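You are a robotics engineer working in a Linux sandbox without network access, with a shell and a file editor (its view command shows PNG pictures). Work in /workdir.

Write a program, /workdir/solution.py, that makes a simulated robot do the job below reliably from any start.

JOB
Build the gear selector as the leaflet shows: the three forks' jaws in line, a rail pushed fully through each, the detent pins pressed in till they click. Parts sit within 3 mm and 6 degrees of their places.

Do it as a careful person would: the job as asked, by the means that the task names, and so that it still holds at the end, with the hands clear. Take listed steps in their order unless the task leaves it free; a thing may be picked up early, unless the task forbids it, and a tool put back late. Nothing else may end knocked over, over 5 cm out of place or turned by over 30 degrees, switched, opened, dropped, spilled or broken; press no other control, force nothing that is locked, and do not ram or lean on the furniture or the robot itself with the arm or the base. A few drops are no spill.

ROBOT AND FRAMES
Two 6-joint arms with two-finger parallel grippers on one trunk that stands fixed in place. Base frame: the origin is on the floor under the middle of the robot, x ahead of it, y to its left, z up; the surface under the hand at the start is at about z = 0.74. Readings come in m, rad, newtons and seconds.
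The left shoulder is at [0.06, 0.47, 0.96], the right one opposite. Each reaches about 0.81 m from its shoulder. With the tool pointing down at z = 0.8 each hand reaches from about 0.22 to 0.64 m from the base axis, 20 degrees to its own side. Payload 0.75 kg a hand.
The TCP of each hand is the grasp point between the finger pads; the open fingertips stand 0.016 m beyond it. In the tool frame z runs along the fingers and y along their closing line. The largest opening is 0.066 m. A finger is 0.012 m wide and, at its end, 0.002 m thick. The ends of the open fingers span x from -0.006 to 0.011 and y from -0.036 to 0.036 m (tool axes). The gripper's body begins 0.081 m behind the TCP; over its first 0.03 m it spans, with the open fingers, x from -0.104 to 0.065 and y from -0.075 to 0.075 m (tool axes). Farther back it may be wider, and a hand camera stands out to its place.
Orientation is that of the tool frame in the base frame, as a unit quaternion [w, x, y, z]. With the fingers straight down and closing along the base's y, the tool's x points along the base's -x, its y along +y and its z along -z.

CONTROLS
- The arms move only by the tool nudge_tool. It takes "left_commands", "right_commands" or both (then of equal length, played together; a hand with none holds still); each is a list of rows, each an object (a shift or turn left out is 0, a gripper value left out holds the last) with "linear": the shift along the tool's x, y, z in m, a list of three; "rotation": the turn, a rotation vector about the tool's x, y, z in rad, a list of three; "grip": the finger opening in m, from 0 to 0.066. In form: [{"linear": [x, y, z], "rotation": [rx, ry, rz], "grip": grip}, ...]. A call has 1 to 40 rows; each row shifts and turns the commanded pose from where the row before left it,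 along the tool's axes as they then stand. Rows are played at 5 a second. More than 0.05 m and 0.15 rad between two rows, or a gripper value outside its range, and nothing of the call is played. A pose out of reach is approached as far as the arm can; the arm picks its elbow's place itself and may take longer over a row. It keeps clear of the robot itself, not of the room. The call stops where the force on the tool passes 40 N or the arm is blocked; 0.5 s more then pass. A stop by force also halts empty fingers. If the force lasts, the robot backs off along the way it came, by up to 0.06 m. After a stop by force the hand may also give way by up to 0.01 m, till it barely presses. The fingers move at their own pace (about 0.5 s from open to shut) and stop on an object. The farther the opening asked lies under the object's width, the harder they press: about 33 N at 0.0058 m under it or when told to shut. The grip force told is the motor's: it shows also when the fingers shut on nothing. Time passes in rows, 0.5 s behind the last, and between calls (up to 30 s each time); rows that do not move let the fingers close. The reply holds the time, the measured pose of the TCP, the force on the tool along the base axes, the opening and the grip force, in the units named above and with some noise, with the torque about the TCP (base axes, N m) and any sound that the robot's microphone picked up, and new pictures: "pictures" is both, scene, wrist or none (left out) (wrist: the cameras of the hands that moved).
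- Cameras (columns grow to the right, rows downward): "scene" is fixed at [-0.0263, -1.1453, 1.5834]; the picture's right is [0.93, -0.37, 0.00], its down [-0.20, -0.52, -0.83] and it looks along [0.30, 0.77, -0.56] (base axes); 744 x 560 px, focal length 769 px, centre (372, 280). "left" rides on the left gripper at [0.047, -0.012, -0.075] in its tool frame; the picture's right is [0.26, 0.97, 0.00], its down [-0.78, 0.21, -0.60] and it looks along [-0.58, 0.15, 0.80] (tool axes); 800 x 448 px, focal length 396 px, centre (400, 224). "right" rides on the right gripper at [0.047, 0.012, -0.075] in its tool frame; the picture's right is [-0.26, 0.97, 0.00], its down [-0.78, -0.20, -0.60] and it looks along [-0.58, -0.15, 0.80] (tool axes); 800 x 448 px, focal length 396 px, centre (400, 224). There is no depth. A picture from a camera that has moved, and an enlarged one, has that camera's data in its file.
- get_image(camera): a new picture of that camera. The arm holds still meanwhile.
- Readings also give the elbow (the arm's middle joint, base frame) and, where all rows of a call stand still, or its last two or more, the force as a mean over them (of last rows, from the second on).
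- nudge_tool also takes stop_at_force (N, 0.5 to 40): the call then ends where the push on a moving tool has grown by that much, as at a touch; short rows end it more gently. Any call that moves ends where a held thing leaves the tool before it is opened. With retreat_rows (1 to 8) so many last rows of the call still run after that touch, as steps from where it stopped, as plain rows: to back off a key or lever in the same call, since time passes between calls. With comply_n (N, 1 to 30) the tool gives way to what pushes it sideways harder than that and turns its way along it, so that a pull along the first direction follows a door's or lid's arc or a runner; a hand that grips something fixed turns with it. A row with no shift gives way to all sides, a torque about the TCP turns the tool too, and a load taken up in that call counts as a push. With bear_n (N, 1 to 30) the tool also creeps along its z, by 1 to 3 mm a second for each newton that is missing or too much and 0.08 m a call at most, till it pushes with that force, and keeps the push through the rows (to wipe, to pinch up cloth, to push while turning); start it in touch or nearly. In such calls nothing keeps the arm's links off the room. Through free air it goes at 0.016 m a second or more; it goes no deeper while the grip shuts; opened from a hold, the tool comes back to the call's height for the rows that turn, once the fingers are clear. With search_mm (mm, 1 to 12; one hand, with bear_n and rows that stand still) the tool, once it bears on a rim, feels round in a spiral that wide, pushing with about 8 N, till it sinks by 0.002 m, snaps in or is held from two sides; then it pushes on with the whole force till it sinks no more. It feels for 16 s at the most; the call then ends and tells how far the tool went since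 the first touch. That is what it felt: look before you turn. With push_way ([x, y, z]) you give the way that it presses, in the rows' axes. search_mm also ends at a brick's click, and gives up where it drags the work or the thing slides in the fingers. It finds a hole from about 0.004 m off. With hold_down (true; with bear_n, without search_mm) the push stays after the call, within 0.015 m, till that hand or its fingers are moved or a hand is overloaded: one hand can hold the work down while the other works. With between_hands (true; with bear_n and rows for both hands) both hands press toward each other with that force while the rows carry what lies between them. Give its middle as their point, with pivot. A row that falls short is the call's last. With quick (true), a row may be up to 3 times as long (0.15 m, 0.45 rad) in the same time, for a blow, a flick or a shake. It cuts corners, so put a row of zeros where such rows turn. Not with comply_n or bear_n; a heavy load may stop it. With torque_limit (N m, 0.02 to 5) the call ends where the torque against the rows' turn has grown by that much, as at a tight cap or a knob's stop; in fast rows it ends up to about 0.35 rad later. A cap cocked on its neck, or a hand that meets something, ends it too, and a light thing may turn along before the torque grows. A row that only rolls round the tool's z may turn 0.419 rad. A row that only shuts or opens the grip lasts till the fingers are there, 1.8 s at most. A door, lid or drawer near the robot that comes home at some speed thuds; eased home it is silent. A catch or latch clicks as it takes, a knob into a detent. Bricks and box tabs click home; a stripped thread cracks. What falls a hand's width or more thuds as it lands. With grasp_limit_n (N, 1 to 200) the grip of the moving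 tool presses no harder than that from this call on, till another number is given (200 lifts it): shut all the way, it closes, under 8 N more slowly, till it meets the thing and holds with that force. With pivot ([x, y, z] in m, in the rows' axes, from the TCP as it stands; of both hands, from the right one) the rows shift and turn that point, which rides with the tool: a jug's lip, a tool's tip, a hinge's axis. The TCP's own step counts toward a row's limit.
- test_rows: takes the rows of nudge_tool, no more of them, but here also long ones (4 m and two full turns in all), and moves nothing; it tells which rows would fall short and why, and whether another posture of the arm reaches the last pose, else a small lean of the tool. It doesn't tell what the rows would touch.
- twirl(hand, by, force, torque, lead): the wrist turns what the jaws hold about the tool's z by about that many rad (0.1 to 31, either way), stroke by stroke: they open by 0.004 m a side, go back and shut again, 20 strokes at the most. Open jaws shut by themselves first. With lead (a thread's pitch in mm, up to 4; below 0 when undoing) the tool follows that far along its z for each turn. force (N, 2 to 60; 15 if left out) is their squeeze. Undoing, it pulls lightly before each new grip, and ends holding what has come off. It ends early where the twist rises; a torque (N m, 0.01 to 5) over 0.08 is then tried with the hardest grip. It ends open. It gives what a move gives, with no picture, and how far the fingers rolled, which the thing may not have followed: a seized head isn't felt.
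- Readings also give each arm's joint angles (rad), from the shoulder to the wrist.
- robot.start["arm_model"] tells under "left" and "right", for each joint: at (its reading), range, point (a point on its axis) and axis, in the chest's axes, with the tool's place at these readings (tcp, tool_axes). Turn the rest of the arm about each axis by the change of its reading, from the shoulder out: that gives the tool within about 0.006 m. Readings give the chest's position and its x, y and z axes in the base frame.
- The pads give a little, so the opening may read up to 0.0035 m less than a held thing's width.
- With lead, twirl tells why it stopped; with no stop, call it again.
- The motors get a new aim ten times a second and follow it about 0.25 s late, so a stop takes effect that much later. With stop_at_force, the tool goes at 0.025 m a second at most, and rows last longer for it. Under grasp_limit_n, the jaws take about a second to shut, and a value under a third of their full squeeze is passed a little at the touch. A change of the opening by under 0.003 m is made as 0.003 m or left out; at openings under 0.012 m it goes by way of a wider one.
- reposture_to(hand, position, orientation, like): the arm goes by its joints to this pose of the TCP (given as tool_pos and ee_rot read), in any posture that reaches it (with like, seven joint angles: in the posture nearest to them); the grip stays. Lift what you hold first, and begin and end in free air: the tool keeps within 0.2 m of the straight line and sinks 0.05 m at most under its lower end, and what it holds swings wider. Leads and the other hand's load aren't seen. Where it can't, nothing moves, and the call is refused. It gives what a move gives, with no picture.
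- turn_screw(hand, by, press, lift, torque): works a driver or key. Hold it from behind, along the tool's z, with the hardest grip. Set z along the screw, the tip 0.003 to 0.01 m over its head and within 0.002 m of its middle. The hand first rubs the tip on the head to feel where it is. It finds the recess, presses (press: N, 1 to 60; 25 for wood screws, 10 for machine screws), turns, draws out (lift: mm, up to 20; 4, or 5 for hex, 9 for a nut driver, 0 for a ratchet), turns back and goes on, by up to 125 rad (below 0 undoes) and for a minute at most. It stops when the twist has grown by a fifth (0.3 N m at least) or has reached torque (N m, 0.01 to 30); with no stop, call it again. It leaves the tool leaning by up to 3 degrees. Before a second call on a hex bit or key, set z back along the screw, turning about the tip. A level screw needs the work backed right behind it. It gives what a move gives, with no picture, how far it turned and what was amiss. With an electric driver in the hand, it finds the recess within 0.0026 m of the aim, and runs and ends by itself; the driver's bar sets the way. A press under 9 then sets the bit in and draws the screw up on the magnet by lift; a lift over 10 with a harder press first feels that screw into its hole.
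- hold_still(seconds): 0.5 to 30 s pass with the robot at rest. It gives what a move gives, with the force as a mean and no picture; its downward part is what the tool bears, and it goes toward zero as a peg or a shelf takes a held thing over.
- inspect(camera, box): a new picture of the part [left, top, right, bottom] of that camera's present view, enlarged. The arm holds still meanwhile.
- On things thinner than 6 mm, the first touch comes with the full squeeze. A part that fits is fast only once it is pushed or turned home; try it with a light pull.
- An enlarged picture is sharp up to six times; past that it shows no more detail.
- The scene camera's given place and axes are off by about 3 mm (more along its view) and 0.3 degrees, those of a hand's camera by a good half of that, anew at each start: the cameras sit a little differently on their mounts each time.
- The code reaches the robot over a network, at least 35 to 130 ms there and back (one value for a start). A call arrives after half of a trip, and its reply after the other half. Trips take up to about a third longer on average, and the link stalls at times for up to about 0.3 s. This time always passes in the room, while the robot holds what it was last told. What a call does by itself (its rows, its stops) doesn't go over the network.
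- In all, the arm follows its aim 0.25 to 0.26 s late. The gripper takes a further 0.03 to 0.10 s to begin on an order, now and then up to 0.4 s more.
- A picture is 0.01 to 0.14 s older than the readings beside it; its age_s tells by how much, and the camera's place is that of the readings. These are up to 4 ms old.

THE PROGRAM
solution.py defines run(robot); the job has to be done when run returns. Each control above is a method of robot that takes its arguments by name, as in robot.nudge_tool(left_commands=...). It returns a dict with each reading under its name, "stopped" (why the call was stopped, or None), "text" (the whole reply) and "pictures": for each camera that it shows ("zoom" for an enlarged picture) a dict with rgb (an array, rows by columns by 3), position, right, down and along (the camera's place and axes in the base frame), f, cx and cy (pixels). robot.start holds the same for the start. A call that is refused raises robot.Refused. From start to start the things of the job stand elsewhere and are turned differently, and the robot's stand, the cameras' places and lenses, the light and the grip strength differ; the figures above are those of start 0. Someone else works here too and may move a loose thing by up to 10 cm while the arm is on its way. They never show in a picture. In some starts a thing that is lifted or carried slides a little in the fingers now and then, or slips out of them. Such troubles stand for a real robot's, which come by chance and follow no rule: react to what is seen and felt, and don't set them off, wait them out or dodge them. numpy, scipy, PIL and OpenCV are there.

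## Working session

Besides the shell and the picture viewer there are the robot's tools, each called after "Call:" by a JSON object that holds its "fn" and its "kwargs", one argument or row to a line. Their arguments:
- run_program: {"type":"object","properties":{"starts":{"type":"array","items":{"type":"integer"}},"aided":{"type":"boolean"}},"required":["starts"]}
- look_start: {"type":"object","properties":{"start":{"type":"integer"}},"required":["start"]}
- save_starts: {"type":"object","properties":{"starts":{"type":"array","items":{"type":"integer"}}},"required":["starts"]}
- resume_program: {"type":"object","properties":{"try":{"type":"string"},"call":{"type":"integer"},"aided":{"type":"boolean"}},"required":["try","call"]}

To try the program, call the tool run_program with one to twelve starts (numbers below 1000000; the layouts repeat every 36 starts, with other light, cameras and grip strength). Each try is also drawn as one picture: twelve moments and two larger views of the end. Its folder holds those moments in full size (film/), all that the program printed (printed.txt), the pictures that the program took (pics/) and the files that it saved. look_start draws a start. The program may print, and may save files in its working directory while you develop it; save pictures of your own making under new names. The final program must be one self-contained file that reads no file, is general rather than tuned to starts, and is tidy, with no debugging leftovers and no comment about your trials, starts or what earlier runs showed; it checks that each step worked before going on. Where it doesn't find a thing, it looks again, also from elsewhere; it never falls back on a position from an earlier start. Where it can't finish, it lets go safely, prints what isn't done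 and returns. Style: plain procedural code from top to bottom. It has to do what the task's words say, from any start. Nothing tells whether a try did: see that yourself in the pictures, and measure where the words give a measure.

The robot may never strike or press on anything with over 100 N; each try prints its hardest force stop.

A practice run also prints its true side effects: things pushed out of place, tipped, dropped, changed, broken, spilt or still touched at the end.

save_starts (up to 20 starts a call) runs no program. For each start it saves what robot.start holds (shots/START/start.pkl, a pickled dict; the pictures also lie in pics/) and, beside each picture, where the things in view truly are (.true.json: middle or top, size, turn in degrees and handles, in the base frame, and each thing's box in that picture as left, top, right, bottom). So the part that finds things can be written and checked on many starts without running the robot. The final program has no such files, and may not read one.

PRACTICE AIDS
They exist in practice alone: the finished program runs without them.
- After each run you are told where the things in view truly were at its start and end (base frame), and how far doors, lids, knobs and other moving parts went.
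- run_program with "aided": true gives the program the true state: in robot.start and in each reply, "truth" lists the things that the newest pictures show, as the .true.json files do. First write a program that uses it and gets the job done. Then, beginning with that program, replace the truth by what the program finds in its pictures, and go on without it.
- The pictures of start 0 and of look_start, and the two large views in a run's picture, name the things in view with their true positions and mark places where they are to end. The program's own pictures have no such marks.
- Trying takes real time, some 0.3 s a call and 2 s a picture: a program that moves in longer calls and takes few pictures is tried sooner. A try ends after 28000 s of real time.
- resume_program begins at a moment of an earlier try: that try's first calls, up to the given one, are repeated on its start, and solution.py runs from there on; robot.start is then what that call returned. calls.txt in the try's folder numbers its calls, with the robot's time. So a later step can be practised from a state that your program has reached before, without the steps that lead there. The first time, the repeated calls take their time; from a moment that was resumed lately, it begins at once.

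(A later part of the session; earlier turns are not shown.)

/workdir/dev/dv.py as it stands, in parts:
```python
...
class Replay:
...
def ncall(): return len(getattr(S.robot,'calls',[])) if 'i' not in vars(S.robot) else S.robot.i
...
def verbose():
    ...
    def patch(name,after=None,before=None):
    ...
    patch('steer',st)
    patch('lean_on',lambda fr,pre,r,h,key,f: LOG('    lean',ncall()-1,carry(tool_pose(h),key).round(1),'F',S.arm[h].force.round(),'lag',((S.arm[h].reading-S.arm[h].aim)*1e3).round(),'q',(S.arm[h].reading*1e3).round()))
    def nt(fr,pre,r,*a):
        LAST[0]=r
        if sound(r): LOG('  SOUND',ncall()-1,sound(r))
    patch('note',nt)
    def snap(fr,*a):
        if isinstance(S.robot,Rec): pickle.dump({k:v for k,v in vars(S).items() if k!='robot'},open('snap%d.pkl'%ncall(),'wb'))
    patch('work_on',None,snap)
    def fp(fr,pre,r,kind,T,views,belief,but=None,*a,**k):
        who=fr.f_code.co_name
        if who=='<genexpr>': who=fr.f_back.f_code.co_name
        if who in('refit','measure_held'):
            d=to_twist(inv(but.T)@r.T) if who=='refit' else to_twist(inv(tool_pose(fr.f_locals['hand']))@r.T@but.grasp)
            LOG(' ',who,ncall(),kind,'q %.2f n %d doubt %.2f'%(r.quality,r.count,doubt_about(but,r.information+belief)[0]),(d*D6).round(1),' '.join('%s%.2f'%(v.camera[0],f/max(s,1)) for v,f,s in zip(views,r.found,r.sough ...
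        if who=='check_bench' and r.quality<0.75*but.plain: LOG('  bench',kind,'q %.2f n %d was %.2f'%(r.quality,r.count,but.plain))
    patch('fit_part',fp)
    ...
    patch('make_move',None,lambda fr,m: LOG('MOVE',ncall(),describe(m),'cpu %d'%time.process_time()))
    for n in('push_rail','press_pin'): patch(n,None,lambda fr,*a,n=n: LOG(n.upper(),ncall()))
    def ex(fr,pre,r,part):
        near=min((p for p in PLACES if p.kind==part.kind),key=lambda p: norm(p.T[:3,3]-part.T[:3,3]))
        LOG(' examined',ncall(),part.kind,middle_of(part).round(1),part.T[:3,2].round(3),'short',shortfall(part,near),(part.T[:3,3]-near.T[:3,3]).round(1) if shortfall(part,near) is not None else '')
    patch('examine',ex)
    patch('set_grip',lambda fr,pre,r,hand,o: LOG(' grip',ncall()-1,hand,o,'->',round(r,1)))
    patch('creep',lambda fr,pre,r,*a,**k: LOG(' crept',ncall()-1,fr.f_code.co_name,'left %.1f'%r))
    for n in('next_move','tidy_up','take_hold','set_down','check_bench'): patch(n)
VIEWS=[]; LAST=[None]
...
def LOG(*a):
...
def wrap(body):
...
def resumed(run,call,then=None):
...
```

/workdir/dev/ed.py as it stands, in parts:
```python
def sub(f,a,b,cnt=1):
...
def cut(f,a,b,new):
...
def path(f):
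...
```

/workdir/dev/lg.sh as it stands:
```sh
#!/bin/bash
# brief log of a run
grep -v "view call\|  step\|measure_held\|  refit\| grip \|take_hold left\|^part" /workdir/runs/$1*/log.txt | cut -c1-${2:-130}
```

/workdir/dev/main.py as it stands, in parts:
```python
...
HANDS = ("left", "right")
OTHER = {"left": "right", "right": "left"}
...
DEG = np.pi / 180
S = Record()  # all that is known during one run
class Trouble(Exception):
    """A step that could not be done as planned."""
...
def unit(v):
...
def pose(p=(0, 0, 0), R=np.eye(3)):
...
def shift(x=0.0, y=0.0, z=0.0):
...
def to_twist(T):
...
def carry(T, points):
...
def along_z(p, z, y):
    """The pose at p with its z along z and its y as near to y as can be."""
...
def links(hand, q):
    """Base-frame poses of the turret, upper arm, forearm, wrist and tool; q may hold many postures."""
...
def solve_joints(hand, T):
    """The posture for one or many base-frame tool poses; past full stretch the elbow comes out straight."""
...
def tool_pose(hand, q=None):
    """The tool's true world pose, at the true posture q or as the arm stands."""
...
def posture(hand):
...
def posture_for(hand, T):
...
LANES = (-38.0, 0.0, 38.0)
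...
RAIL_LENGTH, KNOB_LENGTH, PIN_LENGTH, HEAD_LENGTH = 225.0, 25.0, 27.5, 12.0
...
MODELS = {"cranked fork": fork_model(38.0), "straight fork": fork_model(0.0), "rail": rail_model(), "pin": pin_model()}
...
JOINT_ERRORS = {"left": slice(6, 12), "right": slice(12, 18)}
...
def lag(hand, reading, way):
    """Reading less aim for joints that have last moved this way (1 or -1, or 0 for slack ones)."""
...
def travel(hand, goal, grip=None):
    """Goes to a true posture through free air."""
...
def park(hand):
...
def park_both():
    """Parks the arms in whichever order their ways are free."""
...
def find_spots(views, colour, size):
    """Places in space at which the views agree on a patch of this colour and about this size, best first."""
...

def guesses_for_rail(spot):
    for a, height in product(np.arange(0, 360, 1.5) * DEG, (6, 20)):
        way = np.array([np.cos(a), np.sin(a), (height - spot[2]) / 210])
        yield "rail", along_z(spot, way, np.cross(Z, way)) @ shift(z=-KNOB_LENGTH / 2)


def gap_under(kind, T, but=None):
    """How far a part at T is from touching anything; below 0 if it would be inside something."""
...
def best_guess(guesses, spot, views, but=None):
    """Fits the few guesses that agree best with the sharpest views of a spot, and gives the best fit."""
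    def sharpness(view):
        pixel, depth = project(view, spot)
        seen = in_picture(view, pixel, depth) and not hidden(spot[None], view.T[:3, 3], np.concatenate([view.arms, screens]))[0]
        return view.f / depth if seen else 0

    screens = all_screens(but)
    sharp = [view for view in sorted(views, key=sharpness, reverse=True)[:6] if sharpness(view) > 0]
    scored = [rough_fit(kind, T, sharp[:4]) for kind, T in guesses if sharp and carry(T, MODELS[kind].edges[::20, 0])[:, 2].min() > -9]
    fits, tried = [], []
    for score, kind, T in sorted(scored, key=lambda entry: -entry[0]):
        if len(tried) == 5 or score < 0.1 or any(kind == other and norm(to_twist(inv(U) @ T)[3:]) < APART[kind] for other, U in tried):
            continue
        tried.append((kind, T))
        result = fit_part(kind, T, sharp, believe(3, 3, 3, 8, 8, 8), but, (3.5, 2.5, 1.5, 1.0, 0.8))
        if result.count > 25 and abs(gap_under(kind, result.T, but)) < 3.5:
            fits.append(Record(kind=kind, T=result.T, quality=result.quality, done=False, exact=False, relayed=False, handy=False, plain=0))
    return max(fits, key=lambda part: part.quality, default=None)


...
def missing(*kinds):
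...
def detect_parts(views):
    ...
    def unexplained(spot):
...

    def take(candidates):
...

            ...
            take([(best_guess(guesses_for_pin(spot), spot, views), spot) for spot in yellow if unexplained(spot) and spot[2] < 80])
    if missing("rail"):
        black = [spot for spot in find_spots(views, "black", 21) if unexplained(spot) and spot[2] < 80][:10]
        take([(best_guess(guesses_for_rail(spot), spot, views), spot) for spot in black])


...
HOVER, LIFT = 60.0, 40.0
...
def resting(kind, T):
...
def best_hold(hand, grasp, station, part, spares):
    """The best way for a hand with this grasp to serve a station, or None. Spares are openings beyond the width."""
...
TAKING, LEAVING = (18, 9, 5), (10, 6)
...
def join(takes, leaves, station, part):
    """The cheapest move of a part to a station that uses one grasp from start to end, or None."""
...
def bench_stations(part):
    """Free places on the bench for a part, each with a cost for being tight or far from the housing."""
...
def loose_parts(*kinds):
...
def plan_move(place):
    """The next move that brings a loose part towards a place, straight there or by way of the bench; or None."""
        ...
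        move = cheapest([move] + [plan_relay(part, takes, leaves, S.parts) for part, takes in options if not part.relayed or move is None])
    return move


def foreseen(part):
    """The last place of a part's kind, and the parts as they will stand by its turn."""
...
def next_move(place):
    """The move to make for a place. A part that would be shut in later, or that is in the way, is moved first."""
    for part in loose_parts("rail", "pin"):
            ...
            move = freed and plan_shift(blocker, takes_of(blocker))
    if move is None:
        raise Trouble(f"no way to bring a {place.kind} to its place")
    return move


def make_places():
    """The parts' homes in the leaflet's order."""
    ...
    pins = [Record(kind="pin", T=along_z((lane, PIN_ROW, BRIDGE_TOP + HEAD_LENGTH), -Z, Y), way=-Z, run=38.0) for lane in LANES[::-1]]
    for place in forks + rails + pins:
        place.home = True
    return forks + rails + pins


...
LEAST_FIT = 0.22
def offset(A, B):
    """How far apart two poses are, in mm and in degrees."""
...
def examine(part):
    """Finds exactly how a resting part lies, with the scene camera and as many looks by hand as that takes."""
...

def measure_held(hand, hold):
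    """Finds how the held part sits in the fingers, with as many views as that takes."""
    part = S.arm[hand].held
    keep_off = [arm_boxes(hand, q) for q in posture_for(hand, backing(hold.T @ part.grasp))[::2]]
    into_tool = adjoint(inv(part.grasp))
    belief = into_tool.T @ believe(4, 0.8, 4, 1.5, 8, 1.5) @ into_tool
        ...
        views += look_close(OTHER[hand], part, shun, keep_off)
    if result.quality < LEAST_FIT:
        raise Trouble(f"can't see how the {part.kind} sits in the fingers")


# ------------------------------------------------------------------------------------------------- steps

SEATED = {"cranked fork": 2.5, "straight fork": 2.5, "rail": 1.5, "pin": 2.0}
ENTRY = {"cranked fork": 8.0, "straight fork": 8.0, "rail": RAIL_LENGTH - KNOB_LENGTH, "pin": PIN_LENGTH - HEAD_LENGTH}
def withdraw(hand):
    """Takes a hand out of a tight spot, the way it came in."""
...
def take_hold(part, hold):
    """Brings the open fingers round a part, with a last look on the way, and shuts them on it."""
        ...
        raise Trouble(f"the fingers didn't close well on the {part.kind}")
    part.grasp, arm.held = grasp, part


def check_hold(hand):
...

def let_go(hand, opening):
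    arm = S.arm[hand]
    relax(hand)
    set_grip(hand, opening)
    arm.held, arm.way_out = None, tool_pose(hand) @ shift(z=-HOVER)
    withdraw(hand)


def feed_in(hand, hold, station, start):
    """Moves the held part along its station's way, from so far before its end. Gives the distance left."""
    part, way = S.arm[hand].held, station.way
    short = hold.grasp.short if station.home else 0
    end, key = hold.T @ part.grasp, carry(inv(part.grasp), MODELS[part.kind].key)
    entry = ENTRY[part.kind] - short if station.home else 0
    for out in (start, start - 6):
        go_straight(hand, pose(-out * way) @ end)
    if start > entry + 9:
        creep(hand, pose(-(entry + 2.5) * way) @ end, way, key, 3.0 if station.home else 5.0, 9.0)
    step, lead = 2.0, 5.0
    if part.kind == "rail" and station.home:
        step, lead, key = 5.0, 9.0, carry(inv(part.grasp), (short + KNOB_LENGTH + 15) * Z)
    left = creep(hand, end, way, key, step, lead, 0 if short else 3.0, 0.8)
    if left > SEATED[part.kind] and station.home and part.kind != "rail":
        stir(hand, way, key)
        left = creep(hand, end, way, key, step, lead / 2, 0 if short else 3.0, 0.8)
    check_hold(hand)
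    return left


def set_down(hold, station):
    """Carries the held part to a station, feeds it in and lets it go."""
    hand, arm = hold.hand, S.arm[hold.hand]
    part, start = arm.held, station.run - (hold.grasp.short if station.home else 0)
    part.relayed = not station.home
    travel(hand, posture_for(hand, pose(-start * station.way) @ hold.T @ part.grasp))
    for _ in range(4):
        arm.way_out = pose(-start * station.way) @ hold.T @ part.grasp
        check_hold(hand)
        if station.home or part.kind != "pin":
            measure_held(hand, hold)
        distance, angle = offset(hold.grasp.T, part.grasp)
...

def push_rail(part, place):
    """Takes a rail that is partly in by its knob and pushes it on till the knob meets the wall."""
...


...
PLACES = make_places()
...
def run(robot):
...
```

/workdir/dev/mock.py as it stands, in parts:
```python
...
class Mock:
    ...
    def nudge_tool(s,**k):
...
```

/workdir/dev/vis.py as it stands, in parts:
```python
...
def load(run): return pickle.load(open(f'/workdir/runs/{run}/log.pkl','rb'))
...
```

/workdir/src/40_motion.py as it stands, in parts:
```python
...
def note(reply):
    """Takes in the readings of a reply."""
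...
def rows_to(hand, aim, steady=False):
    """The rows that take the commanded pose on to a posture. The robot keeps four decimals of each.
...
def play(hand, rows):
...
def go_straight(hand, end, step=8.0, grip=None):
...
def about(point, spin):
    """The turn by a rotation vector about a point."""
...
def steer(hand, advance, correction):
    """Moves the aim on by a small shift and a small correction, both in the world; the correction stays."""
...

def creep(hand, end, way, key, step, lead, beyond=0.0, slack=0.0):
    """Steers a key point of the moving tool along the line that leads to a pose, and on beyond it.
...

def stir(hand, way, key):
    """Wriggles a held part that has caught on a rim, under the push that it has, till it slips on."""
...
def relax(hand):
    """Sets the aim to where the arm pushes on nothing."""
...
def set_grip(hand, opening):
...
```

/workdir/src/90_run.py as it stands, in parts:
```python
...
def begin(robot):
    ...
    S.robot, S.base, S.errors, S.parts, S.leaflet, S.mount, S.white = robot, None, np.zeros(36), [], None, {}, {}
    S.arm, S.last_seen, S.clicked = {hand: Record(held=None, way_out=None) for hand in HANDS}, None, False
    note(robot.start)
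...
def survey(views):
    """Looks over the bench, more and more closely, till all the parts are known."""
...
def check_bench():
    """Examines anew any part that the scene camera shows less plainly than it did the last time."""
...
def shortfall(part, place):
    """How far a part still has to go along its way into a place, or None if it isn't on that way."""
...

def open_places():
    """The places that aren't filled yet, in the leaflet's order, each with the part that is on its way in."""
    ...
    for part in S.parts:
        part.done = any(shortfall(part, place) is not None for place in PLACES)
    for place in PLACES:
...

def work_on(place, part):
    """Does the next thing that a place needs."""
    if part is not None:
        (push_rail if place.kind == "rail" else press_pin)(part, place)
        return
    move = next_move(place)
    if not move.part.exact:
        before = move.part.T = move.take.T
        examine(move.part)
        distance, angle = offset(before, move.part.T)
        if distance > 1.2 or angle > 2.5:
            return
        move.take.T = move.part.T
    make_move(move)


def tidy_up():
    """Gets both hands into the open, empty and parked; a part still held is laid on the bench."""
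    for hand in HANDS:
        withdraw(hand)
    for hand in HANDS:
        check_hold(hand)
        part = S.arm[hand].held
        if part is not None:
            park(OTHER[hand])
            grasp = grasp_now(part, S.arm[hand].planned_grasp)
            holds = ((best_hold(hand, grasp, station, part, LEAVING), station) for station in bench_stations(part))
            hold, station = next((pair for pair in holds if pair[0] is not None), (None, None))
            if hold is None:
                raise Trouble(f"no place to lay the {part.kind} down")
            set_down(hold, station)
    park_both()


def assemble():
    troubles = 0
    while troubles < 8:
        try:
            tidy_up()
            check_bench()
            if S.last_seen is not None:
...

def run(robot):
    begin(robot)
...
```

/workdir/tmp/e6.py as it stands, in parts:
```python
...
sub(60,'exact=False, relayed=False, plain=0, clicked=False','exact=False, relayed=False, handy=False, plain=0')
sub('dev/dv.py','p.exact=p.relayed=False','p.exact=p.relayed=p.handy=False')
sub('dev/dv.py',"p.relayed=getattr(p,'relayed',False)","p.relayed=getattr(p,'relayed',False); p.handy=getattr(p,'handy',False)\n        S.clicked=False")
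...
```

```bash
cd /workdir; cat dev/ed.py dev/build.sh; cat > tmp/e1.py <<'E'
from ed import *
cut(40,'def creep(','def stir(','''def take_up_play(hand, goal):
    """Moves the shoulder's aim across the joint's wide play if the shoulder has to turn round to reach a pose."""
    arm = S.arm[hand]
    wanted = (posture_for(hand, goal) - posture(hand))[1]
    way = np.sign(wanted)
    slack = way * (arm.reading - lag(hand, arm.reading, way) - solve_joints(hand, arm.command))[1]
    if abs(wanted) > 0.002 and slack > 0.013:
        arm.way[1] = way
        play(hand, rows_to(hand, arm.aim + way * (slack - 0.007) * np.eye(6)[1]))


def creep(hand, end, way, key, step, lead, beyond=0.0, slack=0.0):
    """Steers a key point of the moving tool along the line that leads to a pose, and on beyond it.

    It ends early when the tool is held up and the aim has got ahead by the lead. Sideways errors within the
    slack are left to what guides the tool. Gives the distance that is left.
    """
    behind, patience = 0.0, 3
    while True:
        tool = tool_pose(hand)
        miss = carry(end, key) - carry(tool, key)
        left, spin = miss @ way, to_twist(end @ inv(tool))[3:]
        aside, there = miss - left * way, left < 0.3 - beyond
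        if behind >= lead or (there and (slack or norm(aside) < 0.9 or not patience)):
            return left
        spin *= 0.8 * (norm(spin) > 0.008 and left > (25 if slack else 3 * step) and behind < step / 2)
        advance, patience = (0, patience - 1) if there else (min(step, max(left + beyond, 0.8)), patience)
        correction = pose(0.6 * max(norm(aside) - slack, 0) * unit(aside)) @ about(carry(tool, key), spin)
        if advance:
            take_up_play(hand, pose(advance * way) @ correction @ tool)
        steer(hand, advance * way, correction)
        resisted = advance * (1.0 if S.arm[hand].force @ way < -3 else 0.4)
        behind = max(0.0, behind + resisted - 1.5 * (carry(tool_pose(hand), key) - carry(tool, key)) @ way)


def feel_in(hand, way):
    """Has the robot feel round for the hole with the peg that it holds, and push it in gently."""
    arm = S.arm[hand]
    ahead = links(hand, posture_for(hand, pose(5 * way) @ tool_pose(hand)) - S.errors[JOINT_ERRORS[hand]])[-1]
    push_way = unit((inv(links(hand, arm.reading)[-1]) @ ahead)[:3, 3])
    arm.synced = False
    note(S.robot.nudge_tool(**{hand + "_commands": [{}] * 3}, bear_n=9, search_mm=3, push_way=list(push_way)))


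''')
cut(80,'def let_go(','def push_rail(','''def let_go(hand, opening):
    arm = S.arm[hand]
    relax(hand)
    set_grip(hand, opening)
    arm.held, arm.way_out = None, tool_pose(hand) @ shift(z=-HOVER)
    withdraw(hand)


def feed_in(hand, hold, station, start):
    """Moves the held part along its station's way, from so far before its end. Gives the distance left."""
    part, way = S.arm[hand].held, station.way
    short = hold.grasp.short if station.home else 0
    end, key = hold.T @ part.grasp, carry(inv(part.grasp), MODELS[part.kind].key)
    entry = ENTRY[part.kind] - short if station.home else 0
    for out in (start, start - 6):
        go_straight(hand, pose(-out * way) @ end)
    if start > entry + 9:
        creep(hand, pose(-(entry + 2.5) * way) @ end, way, key, 3.0 if station.home else 5.0, 9.0)
    if not station.home:
        left = creep(hand, end, way, key, 2.0, 5.0, 3.0, 0.8)
    elif part.kind == "rail":
        left = creep(hand, end, way, carry(inv(part.grasp), (short + KNOB_LENGTH + 15) * Z), 5.0, 9.0, 0 if short else 3.0, 0.8)
    elif part.kind == "pin":
        if creep(hand, end, way, key, 2.0, 2.5, 0.0, 0.8) > 0.5:
            feel_in(hand, way)
        left = (carry(end, key) - carry(tool_pose(hand), key)) @ way
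    else:
        left = creep(hand, end, way, key, 2.0, 5.0, 3.0, 0.8)
        if left > SEATED[part.kind]:
            stir(hand, way, key)
            left = creep(hand, end, way, key, 2.0, 2.5, 3.0, 0.8)
    check_hold(hand)
    return left


def set_down(hold, station):
    """Carries the held part to a station, feeds it in and lets it go."""
    hand, arm = hold.hand, S.arm[hold.hand]
    part, start = arm.held, station.run - (hold.grasp.short if station.home else 0)
    part.relayed = not station.home
    travel(hand, posture_for(hand, pose(-start * station.way) @ hold.T @ part.grasp))
    for _ in range(4):
        arm.way_out = pose(-start * station.way) @ hold.T @ part.grasp
        check_hold(hand)
        if (station.home or part.kind != "pin") and not measure_held(hand, hold) and station.home:
            raise Trouble(f"can't see how the {part.kind} sits in the fingers")
        distance, angle = offset(hold.grasp.T, part.grasp)
        if distance > 3.5 or angle > 7:
            withdraw(hand)
            hold = best_hold(hand, grasp_now(part, hold.grasp), station, part, LEAVING)
            if hold is None:
                raise Trouble(f"the {part.kind} has slid too far in the fingers")
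            return set_down(hold, station)
        out = (hold.T[:3, 3] - part.T[:3, 3]) @ station.way
        left = feed_in(hand, hold, station, start if out > start - 10 else out)
        if left < (3.0 if station.home else 12):
            let_go(hand, hold.opening)
            part.done = station.home
            return examine(part)
        go_straight(hand, pose(-(min(left + 26, start) - left) * station.way) @ tool_pose(hand), 6.0)
    raise Trouble(f"the {part.kind} doesn't go in")


def lay_down(hand):
    """Lays the held part on a free spot of the bench; from a little higher if the fingers would touch first."""
    part = S.arm[hand].held
    park(OTHER[hand])
    grasp, stations = grasp_now(part, S.arm[hand].planned_grasp), bench_stations(part)[:150]
    for height, station in product((0, 3, 7, 14), stations):
        station = resting(part.kind, shift(z=height) @ station.T)
        hold = best_hold(hand, grasp, station, part, LEAVING)
        if hold is not None:
            return set_down(hold, station)
    raise Trouble(f"no place to lay the {part.kind} down")


def grasp_now(part, planned):
    """The grasp that a held part has come to be held in."""
    slid = part.grasp[2, 3] - planned.T[2, 3]
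    return Record(T=part.grasp, width=planned.width, cost=0, short=planned.short + slid * (part.kind == "rail" and planned.short > 0))


def make_move(move):
    hand = move.take.hand
    take_hold(move.part, move.take)
    S.arm[hand].way_out = shift(z=LIFT) @ tool_pose(hand)
    withdraw(hand)
    check_hold(hand)
    set_down(move.leave, move.station)


''')
sub(80,'    part.grasp, arm.held = grasp, part\n','    part.grasp, arm.held, arm.planned_grasp = grasp, part, hold.grasp\n')
sub(80,'''    """Finds how the held part sits in the fingers, with as many views as that takes."""''','''    """Finds how the held part sits in the fingers, with as many views as that takes; tells whether it could."""''')
sub(80,'''    if result.quality < LEAST_FIT:
        raise Trouble(f"can't see how the {part.kind} sits in the fingers")


# ---''','''    return result.quality > LEAST_FIT


# ---''')
sub(80,'''            measure_held(hand, hold)
            left = feed_in(hand, hold, place, (place.T[:3, 3] - part.T[:3, 3]) @ Y)
            if left < SEATED["rail"]:
                break
''','''            if not measure_held(hand, hold) or feed_in(hand, hold, place, (place.T[:3, 3] - part.T[:3, 3]) @ Y) < SEATED["rail"]:
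                break
''')
cut(90,'def work_on(','def run(','''def work_on(place, part):
    """Does the next thing that a place needs."""
    if part is not None:
        (push_rail if place.kind == "rail" else press_pin)(part, place)
        return
    move = next_move(place)
    if move is None:
        for part in loose_parts(place.kind):
            examine(part)
        survey([])
        raise Trouble(f"no way to bring a {place.kind} to its place")
    if not move.part.exact:
        before = move.part.T = move.take.T
        examine(move.part)
        distance, angle = offset(before, move.part.T)
        if distance > 1.2 or angle > 2.5:
            return
        move.take.T = move.part.T
    make_move(move)


def tidy_up():
    """Gets both hands into the open, empty and parked. A held part is laid on the bench, unless it sticks in its place."""
    for hand, arm in S.arm.items():
        check_hold(hand)
        part = arm.held
        if part is not None and not arm.synced and is_in_a_place(part):
            let_go(hand, arm.planned_grasp.width + min(LEAVING))
            examine(part)
        withdraw(hand)
    for hand, arm in S.arm.items():
        if arm.held is not None:
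            lay_down(hand)
    park_both()


def assemble():
    """Works through the open places; gives up when many rounds in a row have filled none."""
    fewest, rounds = len(PLACES), 0
    while rounds < 16:
        rounds += 1
        try:
            tidy_up()
            check_bench()
            if S.last_seen is not None:
                survey([])
            to_do = open_places()
            if not to_do:
                return
            if len(to_do) < fewest:
                fewest, rounds = len(to_do), 0
            work_on(*to_do[0])
        except (Trouble, S.robot.Refused) as trouble:
            print("Trouble:", trouble)


def finish():
    """Leaves the hands empty and clear, and says what isn't done."""
    for _ in range(3):
        with suppress(Trouble, S.robot.Refused):
            tidy_up()
            break
    left = [place.name for place, _ in open_places()]
    print("Not done: " + ", ".join(left) if left else "The gear selector is built.")


''')
sub(90,'''    assemble()''','''    assemble()
    finish()''')
sub(90,'''def open_places():''','''def is_in_a_place(part):
    return any(shortfall(part, place) is not None for place in PLACES)


def open_places():''')
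sub(90,'part.done = any(shortfall(part, place) is not None for place in PLACES)','part.done = is_in_a_place(part)')
sub(70,'''    if move is None:
        raise Trouble(f"no way to bring a {place.kind} to its place")
    return move


def make_places''','''    return move


def make_places''')
sub(70,'"""The move to make for a place. A part','"""The move to make for a place, or None. A part')
sub(70,'''    for place in forks + rails + pins:
        place.home = True
''','''    for place in forks + rails + pins:
        place.home, place.name = True, f"the {('near', 'middle', 'far')[LANES.index(place.T[0, 3])]} lane's {place.kind}"
''')
sub(60,'''        if result.count > 25 and abs(gap_under(kind, result.T, but)) < 3.5:
            fits.append(Record(kind=kind, T=result.T, quality=result.quality, done=False, exact=False, relayed=False, handy=False, plain=0))
''','''        part = Record(kind=kind, T=result.T, quality=result.quality, done=False, exact=False, relayed=False, handy=False, plain=0)
        if result.count > 25 and (abs(gap_under(kind, result.T, but)) < 3.5 or is_in_a_place(part)):
            fits.append(part)
''')
sub(60,'''        yield "rail", along_z(spot, way, np.cross(Z, way)) @ shift(z=-KNOB_LENGTH / 2)
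''','''        yield "rail", along_z(spot, way, np.cross(Z, way)) @ shift(z=-KNOB_LENGTH / 2)
''')
E
PYTHONPATH=dev python tmp/e1.py; bash dev/build.sh; cat dev/t43.py
```

```text
def sub(f,a,b,cnt=1):
    f=path(f); s=open(f).read(); assert a in s,(f,a); open(f,'w').write(s.replace(a,b,cnt))
def cut(f,a,b,new):
    f=path(f); s=open(f).read(); i=s.index(a); j=s.index(b,i+1) if b else len(s); open(f,'w').write(s[:i]+new+s[j:])
def path(f):
    import glob
    return glob.glob('/workdir/src/%d_*.py'%f)[0] if isinstance(f,int) else '/workdir/'+f
#!/bin/bash
cat /workdir/src/*.py > /workdir/dev/main.py
# planner only: walks through the job, teleporting parts
from dv import *
for n in map(int,sys.argv[1:]):
    fake_state(n); t0=time.process_time(); out=[]
    for step in range(24):
        todo=open_places()
        if not todo: break
        try: m=M.next_move(todo[0][0]) if hasattr(M,'next_move') else plan_move(todo[0][0])
        except Trouble as e:
            out.append('FAIL %s %s'%(todo[0][0].kind,[(middle_of(p).round().tolist(),len(holds_at(resting(p.kind,p.T),p,TAKING))) for p in S.parts if p.kind==todo[0][0].kind and not p.done])); break
        m.part.T=m.station.T if m.station.home else m.leave.T; m.part.relayed=not m.station.home
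        out.append('%s%s%s%.0f'%(m.part.kind[0],m.take.hand[0],'' if m.station.home else '~',m.cost))
    print(n,'cpu %d'%(time.process_time()-t0),' '.join(out),flush=True)
```

```bash
cd /workdir; cat > tmp/e2.py <<'E'
from ed import *
sub(60,'''def guesses_for_rail(spot):
    for a, height in product(np.arange(0, 360, 1.5) * DEG, (6, 20)):''','''def guesses_for_rail(spot, tip_heights):
    for a, height in product(np.arange(0, 360, 1.5) * DEG, tip_heights):''')
sub(60,'''    if missing("rail"):
        black = [spot for spot in find_spots(views, "black", 21) if unexplained(spot) and spot[2] < 80][:10]
        take([(best_guess(guesses_for_rail(spot), spot, views), spot) for spot in black])
''','''    for tip_heights in ((6, 20), (32, 42, 56, 72, 90))[:1 + S.started]:
        if missing("rail"):
            black = [spot for spot in find_spots(views, "black", 21) if unexplained(spot) and spot[2] < 80][:10]
            take([(best_guess(guesses_for_rail(spot, tip_heights), spot, views), spot) for spot in black])
''')
sub(90,'''S.arm, S.last_seen, S.clicked = {hand: Record(held=None, way_out=None) for hand in HANDS}, None, False''','''S.arm, S.last_seen, S.clicked, S.started = {hand: Record(held=None, way_out=None) for hand in HANDS}, None, False, False''')
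sub(90,'''    fewest, rounds = len(PLACES), 0
''','''    fewest, rounds, S.started = len(PLACES), 0, True
''')
sub('dev/t43.py','''        try: m=M.next_move(todo[0][0]) if hasattr(M,'next_move') else plan_move(todo[0][0])
        except Trouble as e:''','''        m=M.next_move(todo[0][0])
        if m is None:''')
sub('dev/dv.py',"for n in('next_move','tidy_up',","patch('feel_in',lambda fr,pre,r,h,w: LOG(' felt',ncall()-1,LAST[0]['stopped'],[l for l in LAST[0]['text'].split('\\n') if 'since the' in l],S.arm[h].force.round()))\n    for n in('work_on','lay_down','tidy_up',")
sub('dev/dv.py',"patch('work_on',None,snap)","patch('work_on',None,snap); patch('take_up_play',lambda fr,pre,r,*a: ncall()>pre and LOG('    play taken up'),lambda *a: ncall())")
E
PYTHONPATH=dev python tmp/e2.py; bash dev/build.sh; cat > solution.py <<'E'
import sys; sys.path.insert(0,'/workdir/dev'); import dv
run=dv.resumed('022_start3',1095,lambda: (dv.M.assemble(),dv.M.finish()))
E
cat tmp/p1.txt
```

```text
0 cpu 59 pr~8 cl3 sl5 cl~6 cr3 rr1 rr1 rl~7 rr2 pl3 pr3 pl5
9 cpu 67 cl3 sl3 cl~6 cr3 rr1 rr2 rr2 pl~8 pl3 pl~12 pl3 FAIL pin []
10 cpu 67 rr~3 cl3 sl3 cl~7 cr3 rr1 rr1 rr~5 rr1 pr4 pr~5 pr3 pl~7 pl3
13 cpu 55 cl3 sr3 cr5 rr1 rr2 rr2 pl3 pl3 pr~16 pr3
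24 cpu 85 cl3 sl3 cl~6 cr3 rr1 rr2 rr2 pl~5 pl3 pl~10 pl3 pl~14 pl3
26 cpu 64 pr~18 cl3 sl4 cl~6 cr3 rr1 rr2 rr~7 rr1 pl3 pl4 pl~8 pl3
33 cpu 46 cl3 sr4 cl~6 cr3 rr1 rr2 rr~3 rr1 pl3 pl4 pl4
34 cpu 44 cl3 sl3 cl3 rr1 rr2 rr3 pl3 pl3 pl~4 pl3
35 cpu 45 cl3 sl3 cl~6 cr3 rr1 rr2 rl~8 rr1 pl3 pl5 pl~4 pl3
```

Call:
{"fn": "resume_program", "kwargs": {
  "try": "022_start3",
  "call": 1095
}}

```text
start 3: the program ran to its end; ended at 2661 s after 482 calls; force stops 0; side effects: none; picture: runs/030_start3/film.png
truly, at the start (base frame, m): cranked fork middle [0.555, 0.175, 0.799], turned 0.0 degrees; straight fork middle [0.579, -0.082, 0.795], turned 178.0 degrees; cranked fork middle [0.615, 0.175, 0.799], turned 0.0 degrees; shift rail middle [0.558, -0.331, 0.762], turned -90.0 degrees; shift rail middle [0.455, -0.294, 0.747], turned 52.0 degrees; shift rail middle [0.642, -0.332, 0.762], turned 89.0 degrees; detent pin middle [0.37, 0.017, 0.749], turned 107.0 degrees; detent pin middle [0.336, -0.038, 0.749], turned -87.0 degrees; detent pin middle [0.566, 0.275, 0.749], turned 73.0 degrees
truly, at the end (base frame, m): cranked fork middle [0.463, -0.038, 0.815], turned -90.0 degrees; straight fork middle [0.47, -0.08, 0.815], turned -90.0 degrees; cranked fork middle [0.478, -0.122, 0.815], turned 90.0 degrees; shift rail middle [0.47, -0.073, 0.78], turned -90.0 degrees; shift rail middle [0.508, -0.073, 0.78], turned -90.0 degrees; shift rail middle [0.432, -0.073, 0.78], turned -90.0 degrees; detent pin middle [0.432, 0.01, 0.799], turned 170.0 degrees; detent pin middle [0.508, 0.01, 0.798], turned 64.0 degrees; detent pin middle [0.47, 0.01, 0.799], turned 158.0 degrees
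Trouble: the pin isn't where it was
The gear selector is built.
```

```bash
cd /workdir; bash dev/lg.sh 030 200
```

```text
 examined 1113 pin [-134.4   25.9    9.5] [ 0.06 -1.    0.01] short None 
MOVE 1113 pin l c3.7(0.8+2.9) w18 tilt 25/65 cpu 18
TROUBLE in take_hold 1119 the pin isn't where it was
SURVEY 1126
 examined 1153 pin [-161.    87.2    9.4] [ 0.17 -0.98 -0.01] short None 
MOVE 1153 pin l c3.6(1.3+2.2) w18 tilt 45/45 cpu 34
 crept 1196 feed_in left -3.2
 crept 1199 feed_in left 4.9
 felt 1200 stopped in row 3 (left hand): it sank and bears again, or is held from two sides; the commanded pose is now the measured one ['the left tool went since the first touch: [-0.0002, 0.0013, -0
 examined 1218 pin [37.8 69.9 68. ] [ 0.01  0.01 -1.  ] short 6.005042565600533 [-0.2 -0.2  6. ]
PRESS_PIN 1225
 crept 1238 press_pin left -2.8
 crept 1245 press_pin left -0.3
    lean 1246 [42.  71.  77.1] F [-2.  3. 12.] lag [  2.  -0. -17.  -1.   5.   3.] q [ -811.   934.   876.    46.   963. -1641.]
    lean 1247 [41.7 71.4 76.5] F [-0.  1. 13.] lag [  2. -14. -19.   1.   2.  -2.] q [ -812.   934.   877.    48.   964. -1646.]
  SOUND 1248 heard: snap
    lean 1248 [41.  72.  72.1] F [-3.  5. 14.] lag [  1. -19. -23.   2.  -0.  -5.] q [ -812.   942.   876.    49.   965. -1649.]
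 examined 1263 pin [37.8 70.1 62.8] [ 0.01 -0.   -1.  ] short 0.7968276946627952 [-0.2  0.1  0.8]
 examined 1277 pin [ 95.2 331.6   9.5] [ 0.29  0.96 -0.  ] short None 
MOVE 1284 pin l c3.7(0.8+2.9) w18 tilt 24/65 cpu 57
 crept 1325 feed_in left -0.5
 crept 1329 feed_in left 5.4
 felt 1330 stopped in row 3 (left hand): it sank and bears again, or is held from two sides; the commanded pose is now the measured one ['the left tool went since the first touch: [0.0004, 0.0001, -0.
 examined 1349 pin [ 0.2 69.8 69. ] [-0.02  0.02 -1.  ] short 7.042989926457182 [ 0.4 -0.3  7. ]
PRESS_PIN 1356
 crept 1367 press_pin left -1.2
 crept 1368 press_pin left -0.8
    lean 1369 [-2.9 70.8 77.7] F [-4.  2. 11.] lag [ 4. -5.  6. -2. -3.  4.] q [-863.  957.  795.   42. 1200. 2501.]
    lean 1370 [-3.8 70.7 77.2] F [ 3. -4. 16.] lag [  4. -18.   4.  -3.  -6.   5.] q [-863.  957.  796.   39. 1201. 2502.]
    lean 1371 [-4.3 70.8 76.9] F [-10.  10.  16.] lag [  4. -25.  -4.  -3.   4.   5.] q [-863.  960.  790.   38. 1209. 2502.]
    lean 1372 [-4.3 70.8 76.7] F [-2.  2. 20.] lag [  4. -38.  -8.  -2.  -2.   6.] q [-863.  961.  789.   38. 1209. 2503.]
    lean 1373 [-4.4 70.8 76.3] F [-3.  3. 24.] lag [  3. -49. -14.  -1.  -3.   7.] q [-864.  963.  787.   38. 1211. 2504.]
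    lean 1374 [-4.4 71.  76.1] F [-8.  9. 26.] lag [  4. -57. -27.  -2.   2.   8.] q [-863.  968.  777.   36. 1221. 2505.]
  SOUND 1375 heard: snap
    lean 1375 [-4.1 71.8 72.2] F [ 5. -6. 33.] lag [  5. -68. -26.  -1. -11.   9.] q [-862.  972.  782.   37. 1213. 2506.]
 examined 1390 pin [-0.4 70.4 63.2] [ 0.03 -0.02 -1.  ] short 1.2324674597302732 [-0.7  0.6  1.2]
 examined 1404 pin [-98.7  72.7   9.4] [-0.29  0.96 -0.  ] short None 
MOVE 1404 pin r RELAY c7.1(0.8+0.6) w27 tilt 30/0 cpu 78
 crept 1434 feed_in left -0.2
    play taken up
 crept 1439 feed_in left 0.0
 examined 1456 pin [-171.7    7.4    9.9] [-0.52  0.85 -0.01] short None 
MOVE 1463 pin r c3.2(0.5+2.6) w18 tilt 34/54 cpu 86
 crept 1499 feed_in left 0.2
 crept 1503 feed_in left 5.5
 felt 1504 stopped in row 3 (right hand): it sank and bears again, or is held from two sides; the commanded pose is now the measured one ['the right tool went since the first touch: [0.0006, 0.0002, -
 examined 1524 pin [-37.9  70.5  68.6] [-0.02 -0.02 -1.  ] short 6.570346325452675 [0.4 0.8 6.6]
PRESS_PIN 1531
 crept 1545 press_pin left -2.6
 crept 1549 press_pin left 0.0
    lean 1550 [-37.3  71.6  78. ] F [-3.  3.  9.] lag [  1. -10. -22.  -3.  20.   4.] q [ -911.   846.  1007.    58.  1100. -2269.]
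    lean 1551 [-37.5  71.9  77.3] F [-2.  2. 14.] lag [  1. -21. -26.  -2.  17.   5.] q [ -911.   848.  1007.    58.  1101. -2268.]
    lean 1552 [-38.   72.   76.1] F [-0.  1. 18.] lag [  1. -33. -25.  -2.  11.   1.] q [ -911.   848.  1011.    56.  1098. -2272.]
    lean 1553 [-38.   72.   76.1] F [ 4. -4. 24.] lag [  1. -45. -28.  -2.   9.   1.] q [ -911.   848.  1011.    56.  1098. -2271.]
    lean 1554 [-38.   71.9  75.7] F [-4.  6. 23.] lag [  1. -55. -28.  -2.   9.   2.] q [ -911.   848.  1012.    56.  1096. -2271.]
  SOUND 1555 heard: snap
    lean 1555 [-38.1  72.2  72.5] F [ 4. -6. 27.] lag [  2. -63. -32.  -4.   0.   3.] q [ -910.   854.  1012.    55.  1093. -2269.]
 examined 1570 pin [-38.1  70.4  63.1] [-0.   -0.02 -1.  ] short 1.1063251599997983 [-0.1  0.6  1.1]
```

View /workdir/runs/030_start3/film.png

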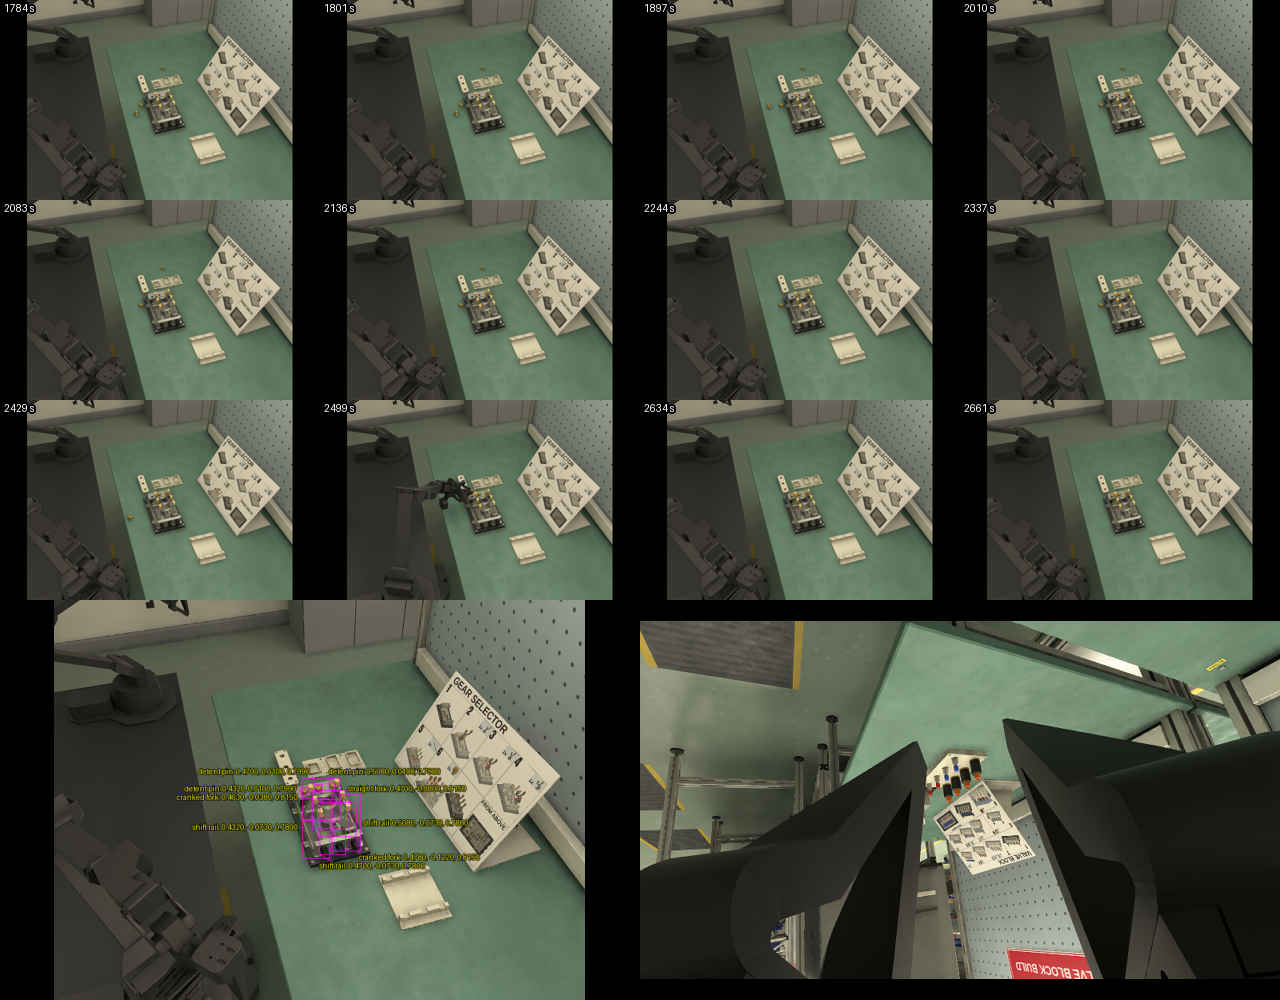

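```bash
cd /workdir; awk '/step 1185/,/felt 1200/' runs/030_start3/log.txt | cut -c1-120; awk '/PRESS_PIN 1356/,/lean 1369/' runs/030_start3/log.txt | cut -c1-120;  awk '/PRESS_PIN 1225/,/lean 1246/' runs/030_start3/log.txt | cut -c1-120; python dev/t51.py 030 1188-1199 1357-1368; python - <<'E'
import pickle,collections
d=pickle.load(open('/workdir/runs/030_start3/rec.pkl','rb'))
print(collections.Counter(c[0] for c in d['calls']))
E
```

```text
PRESS_PIN 1356
  view call 1358 left q 0.38 n 253 corr 0.2mm 0.06deg
    step 1360 behind 0.0 left 17.8 side [-1.  -0.1  0. ] rot [ 3.  5. -4.] F [-1.  1.  2.] 
    step 1361 behind 0.0 left 15.8 side [-0.6 -1.   0. ] rot [-0.  3. -4.] F [ 1. -1.  3.] 
    step 1362 behind 0.0 left 11.4 side [-1.  -0.5  0. ] rot [ 0.  3. -4.] F [ 2. -2.  3.] 
    step 1363 behind 0.0 left 8.5 side [-0.7 -0.5  0. ] rot [ 1.  4. -4.] F [-2.  2.  2.] 
    step 1364 behind 0.0 left 6.5 side [-0.7 -0.9  0. ] rot [-1.  3. -4.] F [ 2. -1.  3.] 
    step 1365 behind 0.0 left 4.0 side [-0.1 -0.2  0. ] rot [-1.  3. -3.] F [ 0. -1.  2.] 
    step 1366 behind 0.0 left 1.0 side [ 0.3 -0.2  0. ] rot [-1.  3. -3.] F [-1. -0.  2.] 
    step 1367 behind 0.0 left -1.2 side [-0.1  0.2  0. ] rot [-0.  4. -3.] F [ 2. -2.  2.] 
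 crept 1367 press_pin left -1.2
    step 1368 behind 0.0 left -0.8 side [-0.5  0.2  0. ] rot [-3.  3. -2.] F [ 5. -8. 11.] 
 crept 1368 press_pin left -0.8
    lean 1369 [-2.9 70.8 77.7] F [-4.  2. 11.] lag [ 4. -5.  6. -2. -3.  4.] q [-863.  957.  795.   42. 1200. 2501.]
PRESS_PIN 1225
  view call 1227 left q 0.43 n 275 corr 0.6mm 0.04deg
    step 1229 behind 0.0 left 18.6 side [-0.7 -0.6  0. ] rot [-2. -2.  2.] F [ 2. -1.  3.] 
    step 1230 behind 0.0 left 14.4 side [-0.8 -0.4  0. ] rot [-3. -2.  2.] F [ 1. -2.  3.] 
    step 1231 behind 0.0 left 10.6 side [-0.6 -0.7  0. ] rot [-2. -1.  2.] F [ 0. -0.  3.] 
    step 1232 behind 0.0 left 7.9 side [-0.5 -0.8  0. ] rot [-3. -1.  2.] F [ 1. -2.  3.] 
    step 1233 behind 0.0 left 5.1 side [-0.1  0.8  0. ] rot [-2.  0.  3.] F [ 2. -2.  2.] 
    step 1234 behind 0.0 left 3.4 side [0.3 0.6 0. ] rot [-3. -1.  3.] F [ 0. -1.  2.] 
    step 1235 behind 0.0 left -1.4 side [0.3 1.4 0. ] rot [-1. -1.  3.] F [-4.  5.  1.] 
    step 1236 behind 0.0 left -2.1 side [0.3 1.7 0. ] rot [ 2. -1.  3.] F [-4.  6.  2.] 
    step 1237 behind 0.0 left -2.8 side [0.2 1.4 0. ] rot [4. 2. 4.] F [-9.  9.  1.] 
    step 1238 behind 0.0 left -2.8 side [0.1 1.1 0. ] rot [5. 1. 4.] F [-9.  9.  1.] 
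 crept 1238 press_pin left -2.8
    step 1239 behind 0.0 left -0.5 side [0.2 0.9 0. ] rot [5. 1. 5.] F [-9. 10.  2.] 
    step 1240 behind 0.1 left -0.4 side [0.4 0.9 0. ] rot [4. 0. 6.] F [-8.  9.  3.] 
    step 1241 behind 0.6 left -0.3 side [0.5 0.8 0. ] rot [ 5. -0.  5.] F [-8.  8.  2.] 
    step 1242 behind 0.9 left -0.4 side [0.5 0.6 0. ] rot [ 5. -0.  5.] F [-9. 10.  3.] 
    step 1243 behind 1.2 left -0.4 side [0.6 0.5 0. ] rot [ 5. -1.  5.] F [-7.  9.  4.] 
    step 1244 behind 2.0 left -0.5 side [0.5 0.4 0. ] rot [ 4. -0.  7.] F [-3.  3.  5.] 
    step 1245 behind 2.7 left -0.3 side [ 1.2 -0.3  0. ] rot [ 1. -4.  6.] F [ 2. -0.  6.] 
 crept 1245 press_pin left -0.3
    lean 1246 [42.  71.  77.1] F [-2.  3. 12.] lag [  2.  -0. -17.  -1.   5.   3.] q [ -811.   934.   876.    46.   963.
1188 q   -649   822  1175  -771   744 -1892  lag    3  10 -21  14  14 -17  tau   0.3 -0.8 -0.8 -0.1 -0.2  0.0  F    2  -1   1  dp   2.6  0.2 -0.6
1189 q   -649   823  1192  -780   735 -1880  lag    3  10 -10   2   5  -2  tau  -0.2 -0.4  0.0  0.0  0.1  0.0  F   -1   1   1  dp   1.7  0.8 -3.3
1190 q   -649   824  1194  -785   734 -1873  lag    3   7 -11   3  10  -3  tau   0.2 -1.5 -1.1 -0.2 -0.1  0.0  F    1  -0   2  dp   1.1  0.4 -1.3
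1191 q   -649   830  1194  -792   731 -1864  lag    2   8 -11   1  10  -2  tau   0.3 -1.2 -1.1 -0.2 -0.2 -0.0  F    2  -1   2  dp   0.6 -0.2 -1.6
1192 q   -649   833  1200  -801   727 -1852  lag    1   6  -6  -2   9   3  tau  -0.1 -1.7 -1.4 -0.3 -0.2  0.0  F    2  -2   3  dp  -0.8 -0.5 -1.4
1193 q   -648   839  1201  -803   726 -1849  lag   -0   5  -3  -1  10   0  tau  -1.0 -1.0  0.3 -0.1  0.8  0.0  F   -3   2   3  dp  -2.2 -0.2 -2.7
1194 q   -645   841  1201  -806   726 -1843  lag    1   2   4  -5   8   6  tau  -0.2 -0.7  0.1  0.0  0.5  0.0  F   -2   2   2  dp  -2.3  1.1 -2.8
1195 q   -646   848  1198  -806   724 -1845  lag    1   6   9  -8   4   8  tau  -0.5  0.4  2.1  0.4  1.4  0.0  F   -7   6   1  dp  -2.9  1.9 -6.2
1196 q   -646   850  1194  -805   724 -1847  lag    2   4  12 -10   2  11  tau  -1.9  0.4  2.4  0.1  1.8 -0.0  F   -9   5   2  dp  -2.9  2.1 -5.9
1197 q   -645   855  1190  -804   724 -1848  lag    2   5   8  -6   5   6  tau  -1.0  0.3  2.3  0.3  1.6 -0.0  F   -8   6   2  dp  -2.4  2.2 -5.6
1198 q   -645   856  1189  -804   724 -1848  lag    2   3   6  -3   8   1  tau  -0.5 -0.7  1.5  0.2  1.5  0.0  F   -7   6   3  dp  -2.2  2.2 -4.0
1199 q   -644   858  1187  -807   724 -1843  lag    3   1   4  -2  10   2  tau  -1.4 -2.0  1.0 -0.0  1.6  0.0  F   -8   6   6  dp  -1.5  2.2 -2.4
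1359 q   -865   939   745    43  1274  2502  lag    2   7   0  -1   5   2  tau  -0.2  0.5  1.7 -0.1  1.6  0.0  F   -6   6   1  dp  -0.1  2.2 -4.7
1360 q   -865   945   744    44  1272  2501  lag    1   9  -2   0   9   0  tau  -0.4 -0.6  0.0 -0.1  0.4  0.0  F   -1   1   2  dp  -0.8  2.1 -5.0
1361 q   -865   949   745    43  1264  2501  lag    0   8  -3  -1   7  -0  tau  -0.0 -1.6 -1.0  0.0 -0.1  0.0  F    1  -1   3  dp  -0.9  1.2 -4.0
1362 q   -865   949   759    44  1250  2501  lag   -1   8   2  -0   3  -1  tau   0.0 -1.9 -1.5  0.1 -0.5  0.0  F    2  -2   3  dp  -1.6  1.1 -5.5
1363 q   -865   954   760    44  1246  2501  lag   -2   9  -1   0   5  -2  tau  -0.3 -0.8  0.2 -0.1  0.7  0.0  F   -2   2   2  dp  -2.0  0.7 -5.4
1364 q   -865   955   765    43  1238  2500  lag   -3   7  -1  -0   5  -3  tau   0.2 -1.9 -1.3  0.1 -0.3 -0.0  F    2  -1   3  dp  -2.5 -0.0 -4.4
1365 q   -864   956   771    43  1230  2501  lag   -3   6  -1  -0   5  -4  tau  -0.4 -1.3 -0.8 -0.0 -0.0 -0.0  F    0  -1   2  dp  -2.4  0.1 -4.0
1366 q   -863   961   771    43  1225  2501  lag   -3   9  -6   0   8  -3  tau  -0.4 -0.9 -0.4 -0.1  0.2 -0.0  F   -1  -0   2  dp  -2.0 -0.1 -4.0
1367 q   -863   961   779    43  1219  2501  lag   -3  10  -3  -0   6  -3  tau  -0.1 -1.0 -1.0 -0.0 -0.4 -0.0  F    2  -2   2  dp  -2.2  0.1 -5.2
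1368 q   -863   959   789    42  1208  2501  lag   -3   7   4  -2   0  -3  tau  -0.7 -7.4 -5.5 -0.1 -1.9 -0.0  F    5  -8  11  dp  -2.6  0.1 -5.3
Counter({'': 1095, 'nudge_tool': 257, 'inspect': 92, 'hold_still': 65, 'get_image': 65, 'reposture_to': 3})
```

```bash
cd /workdir; cat > solution.py <<'E'
import sys; sys.path.insert(0,'/workdir/dev'); import dv
run=dv.wrap(dv.M.run)
E
(while true; do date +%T; ps -eo pcpu,rss,args --sort=-pcpu | head -5 | cut -c1-120; sleep 120; done > tmp/ps.txt 2>&1 &)
```

```text
(no output)
```

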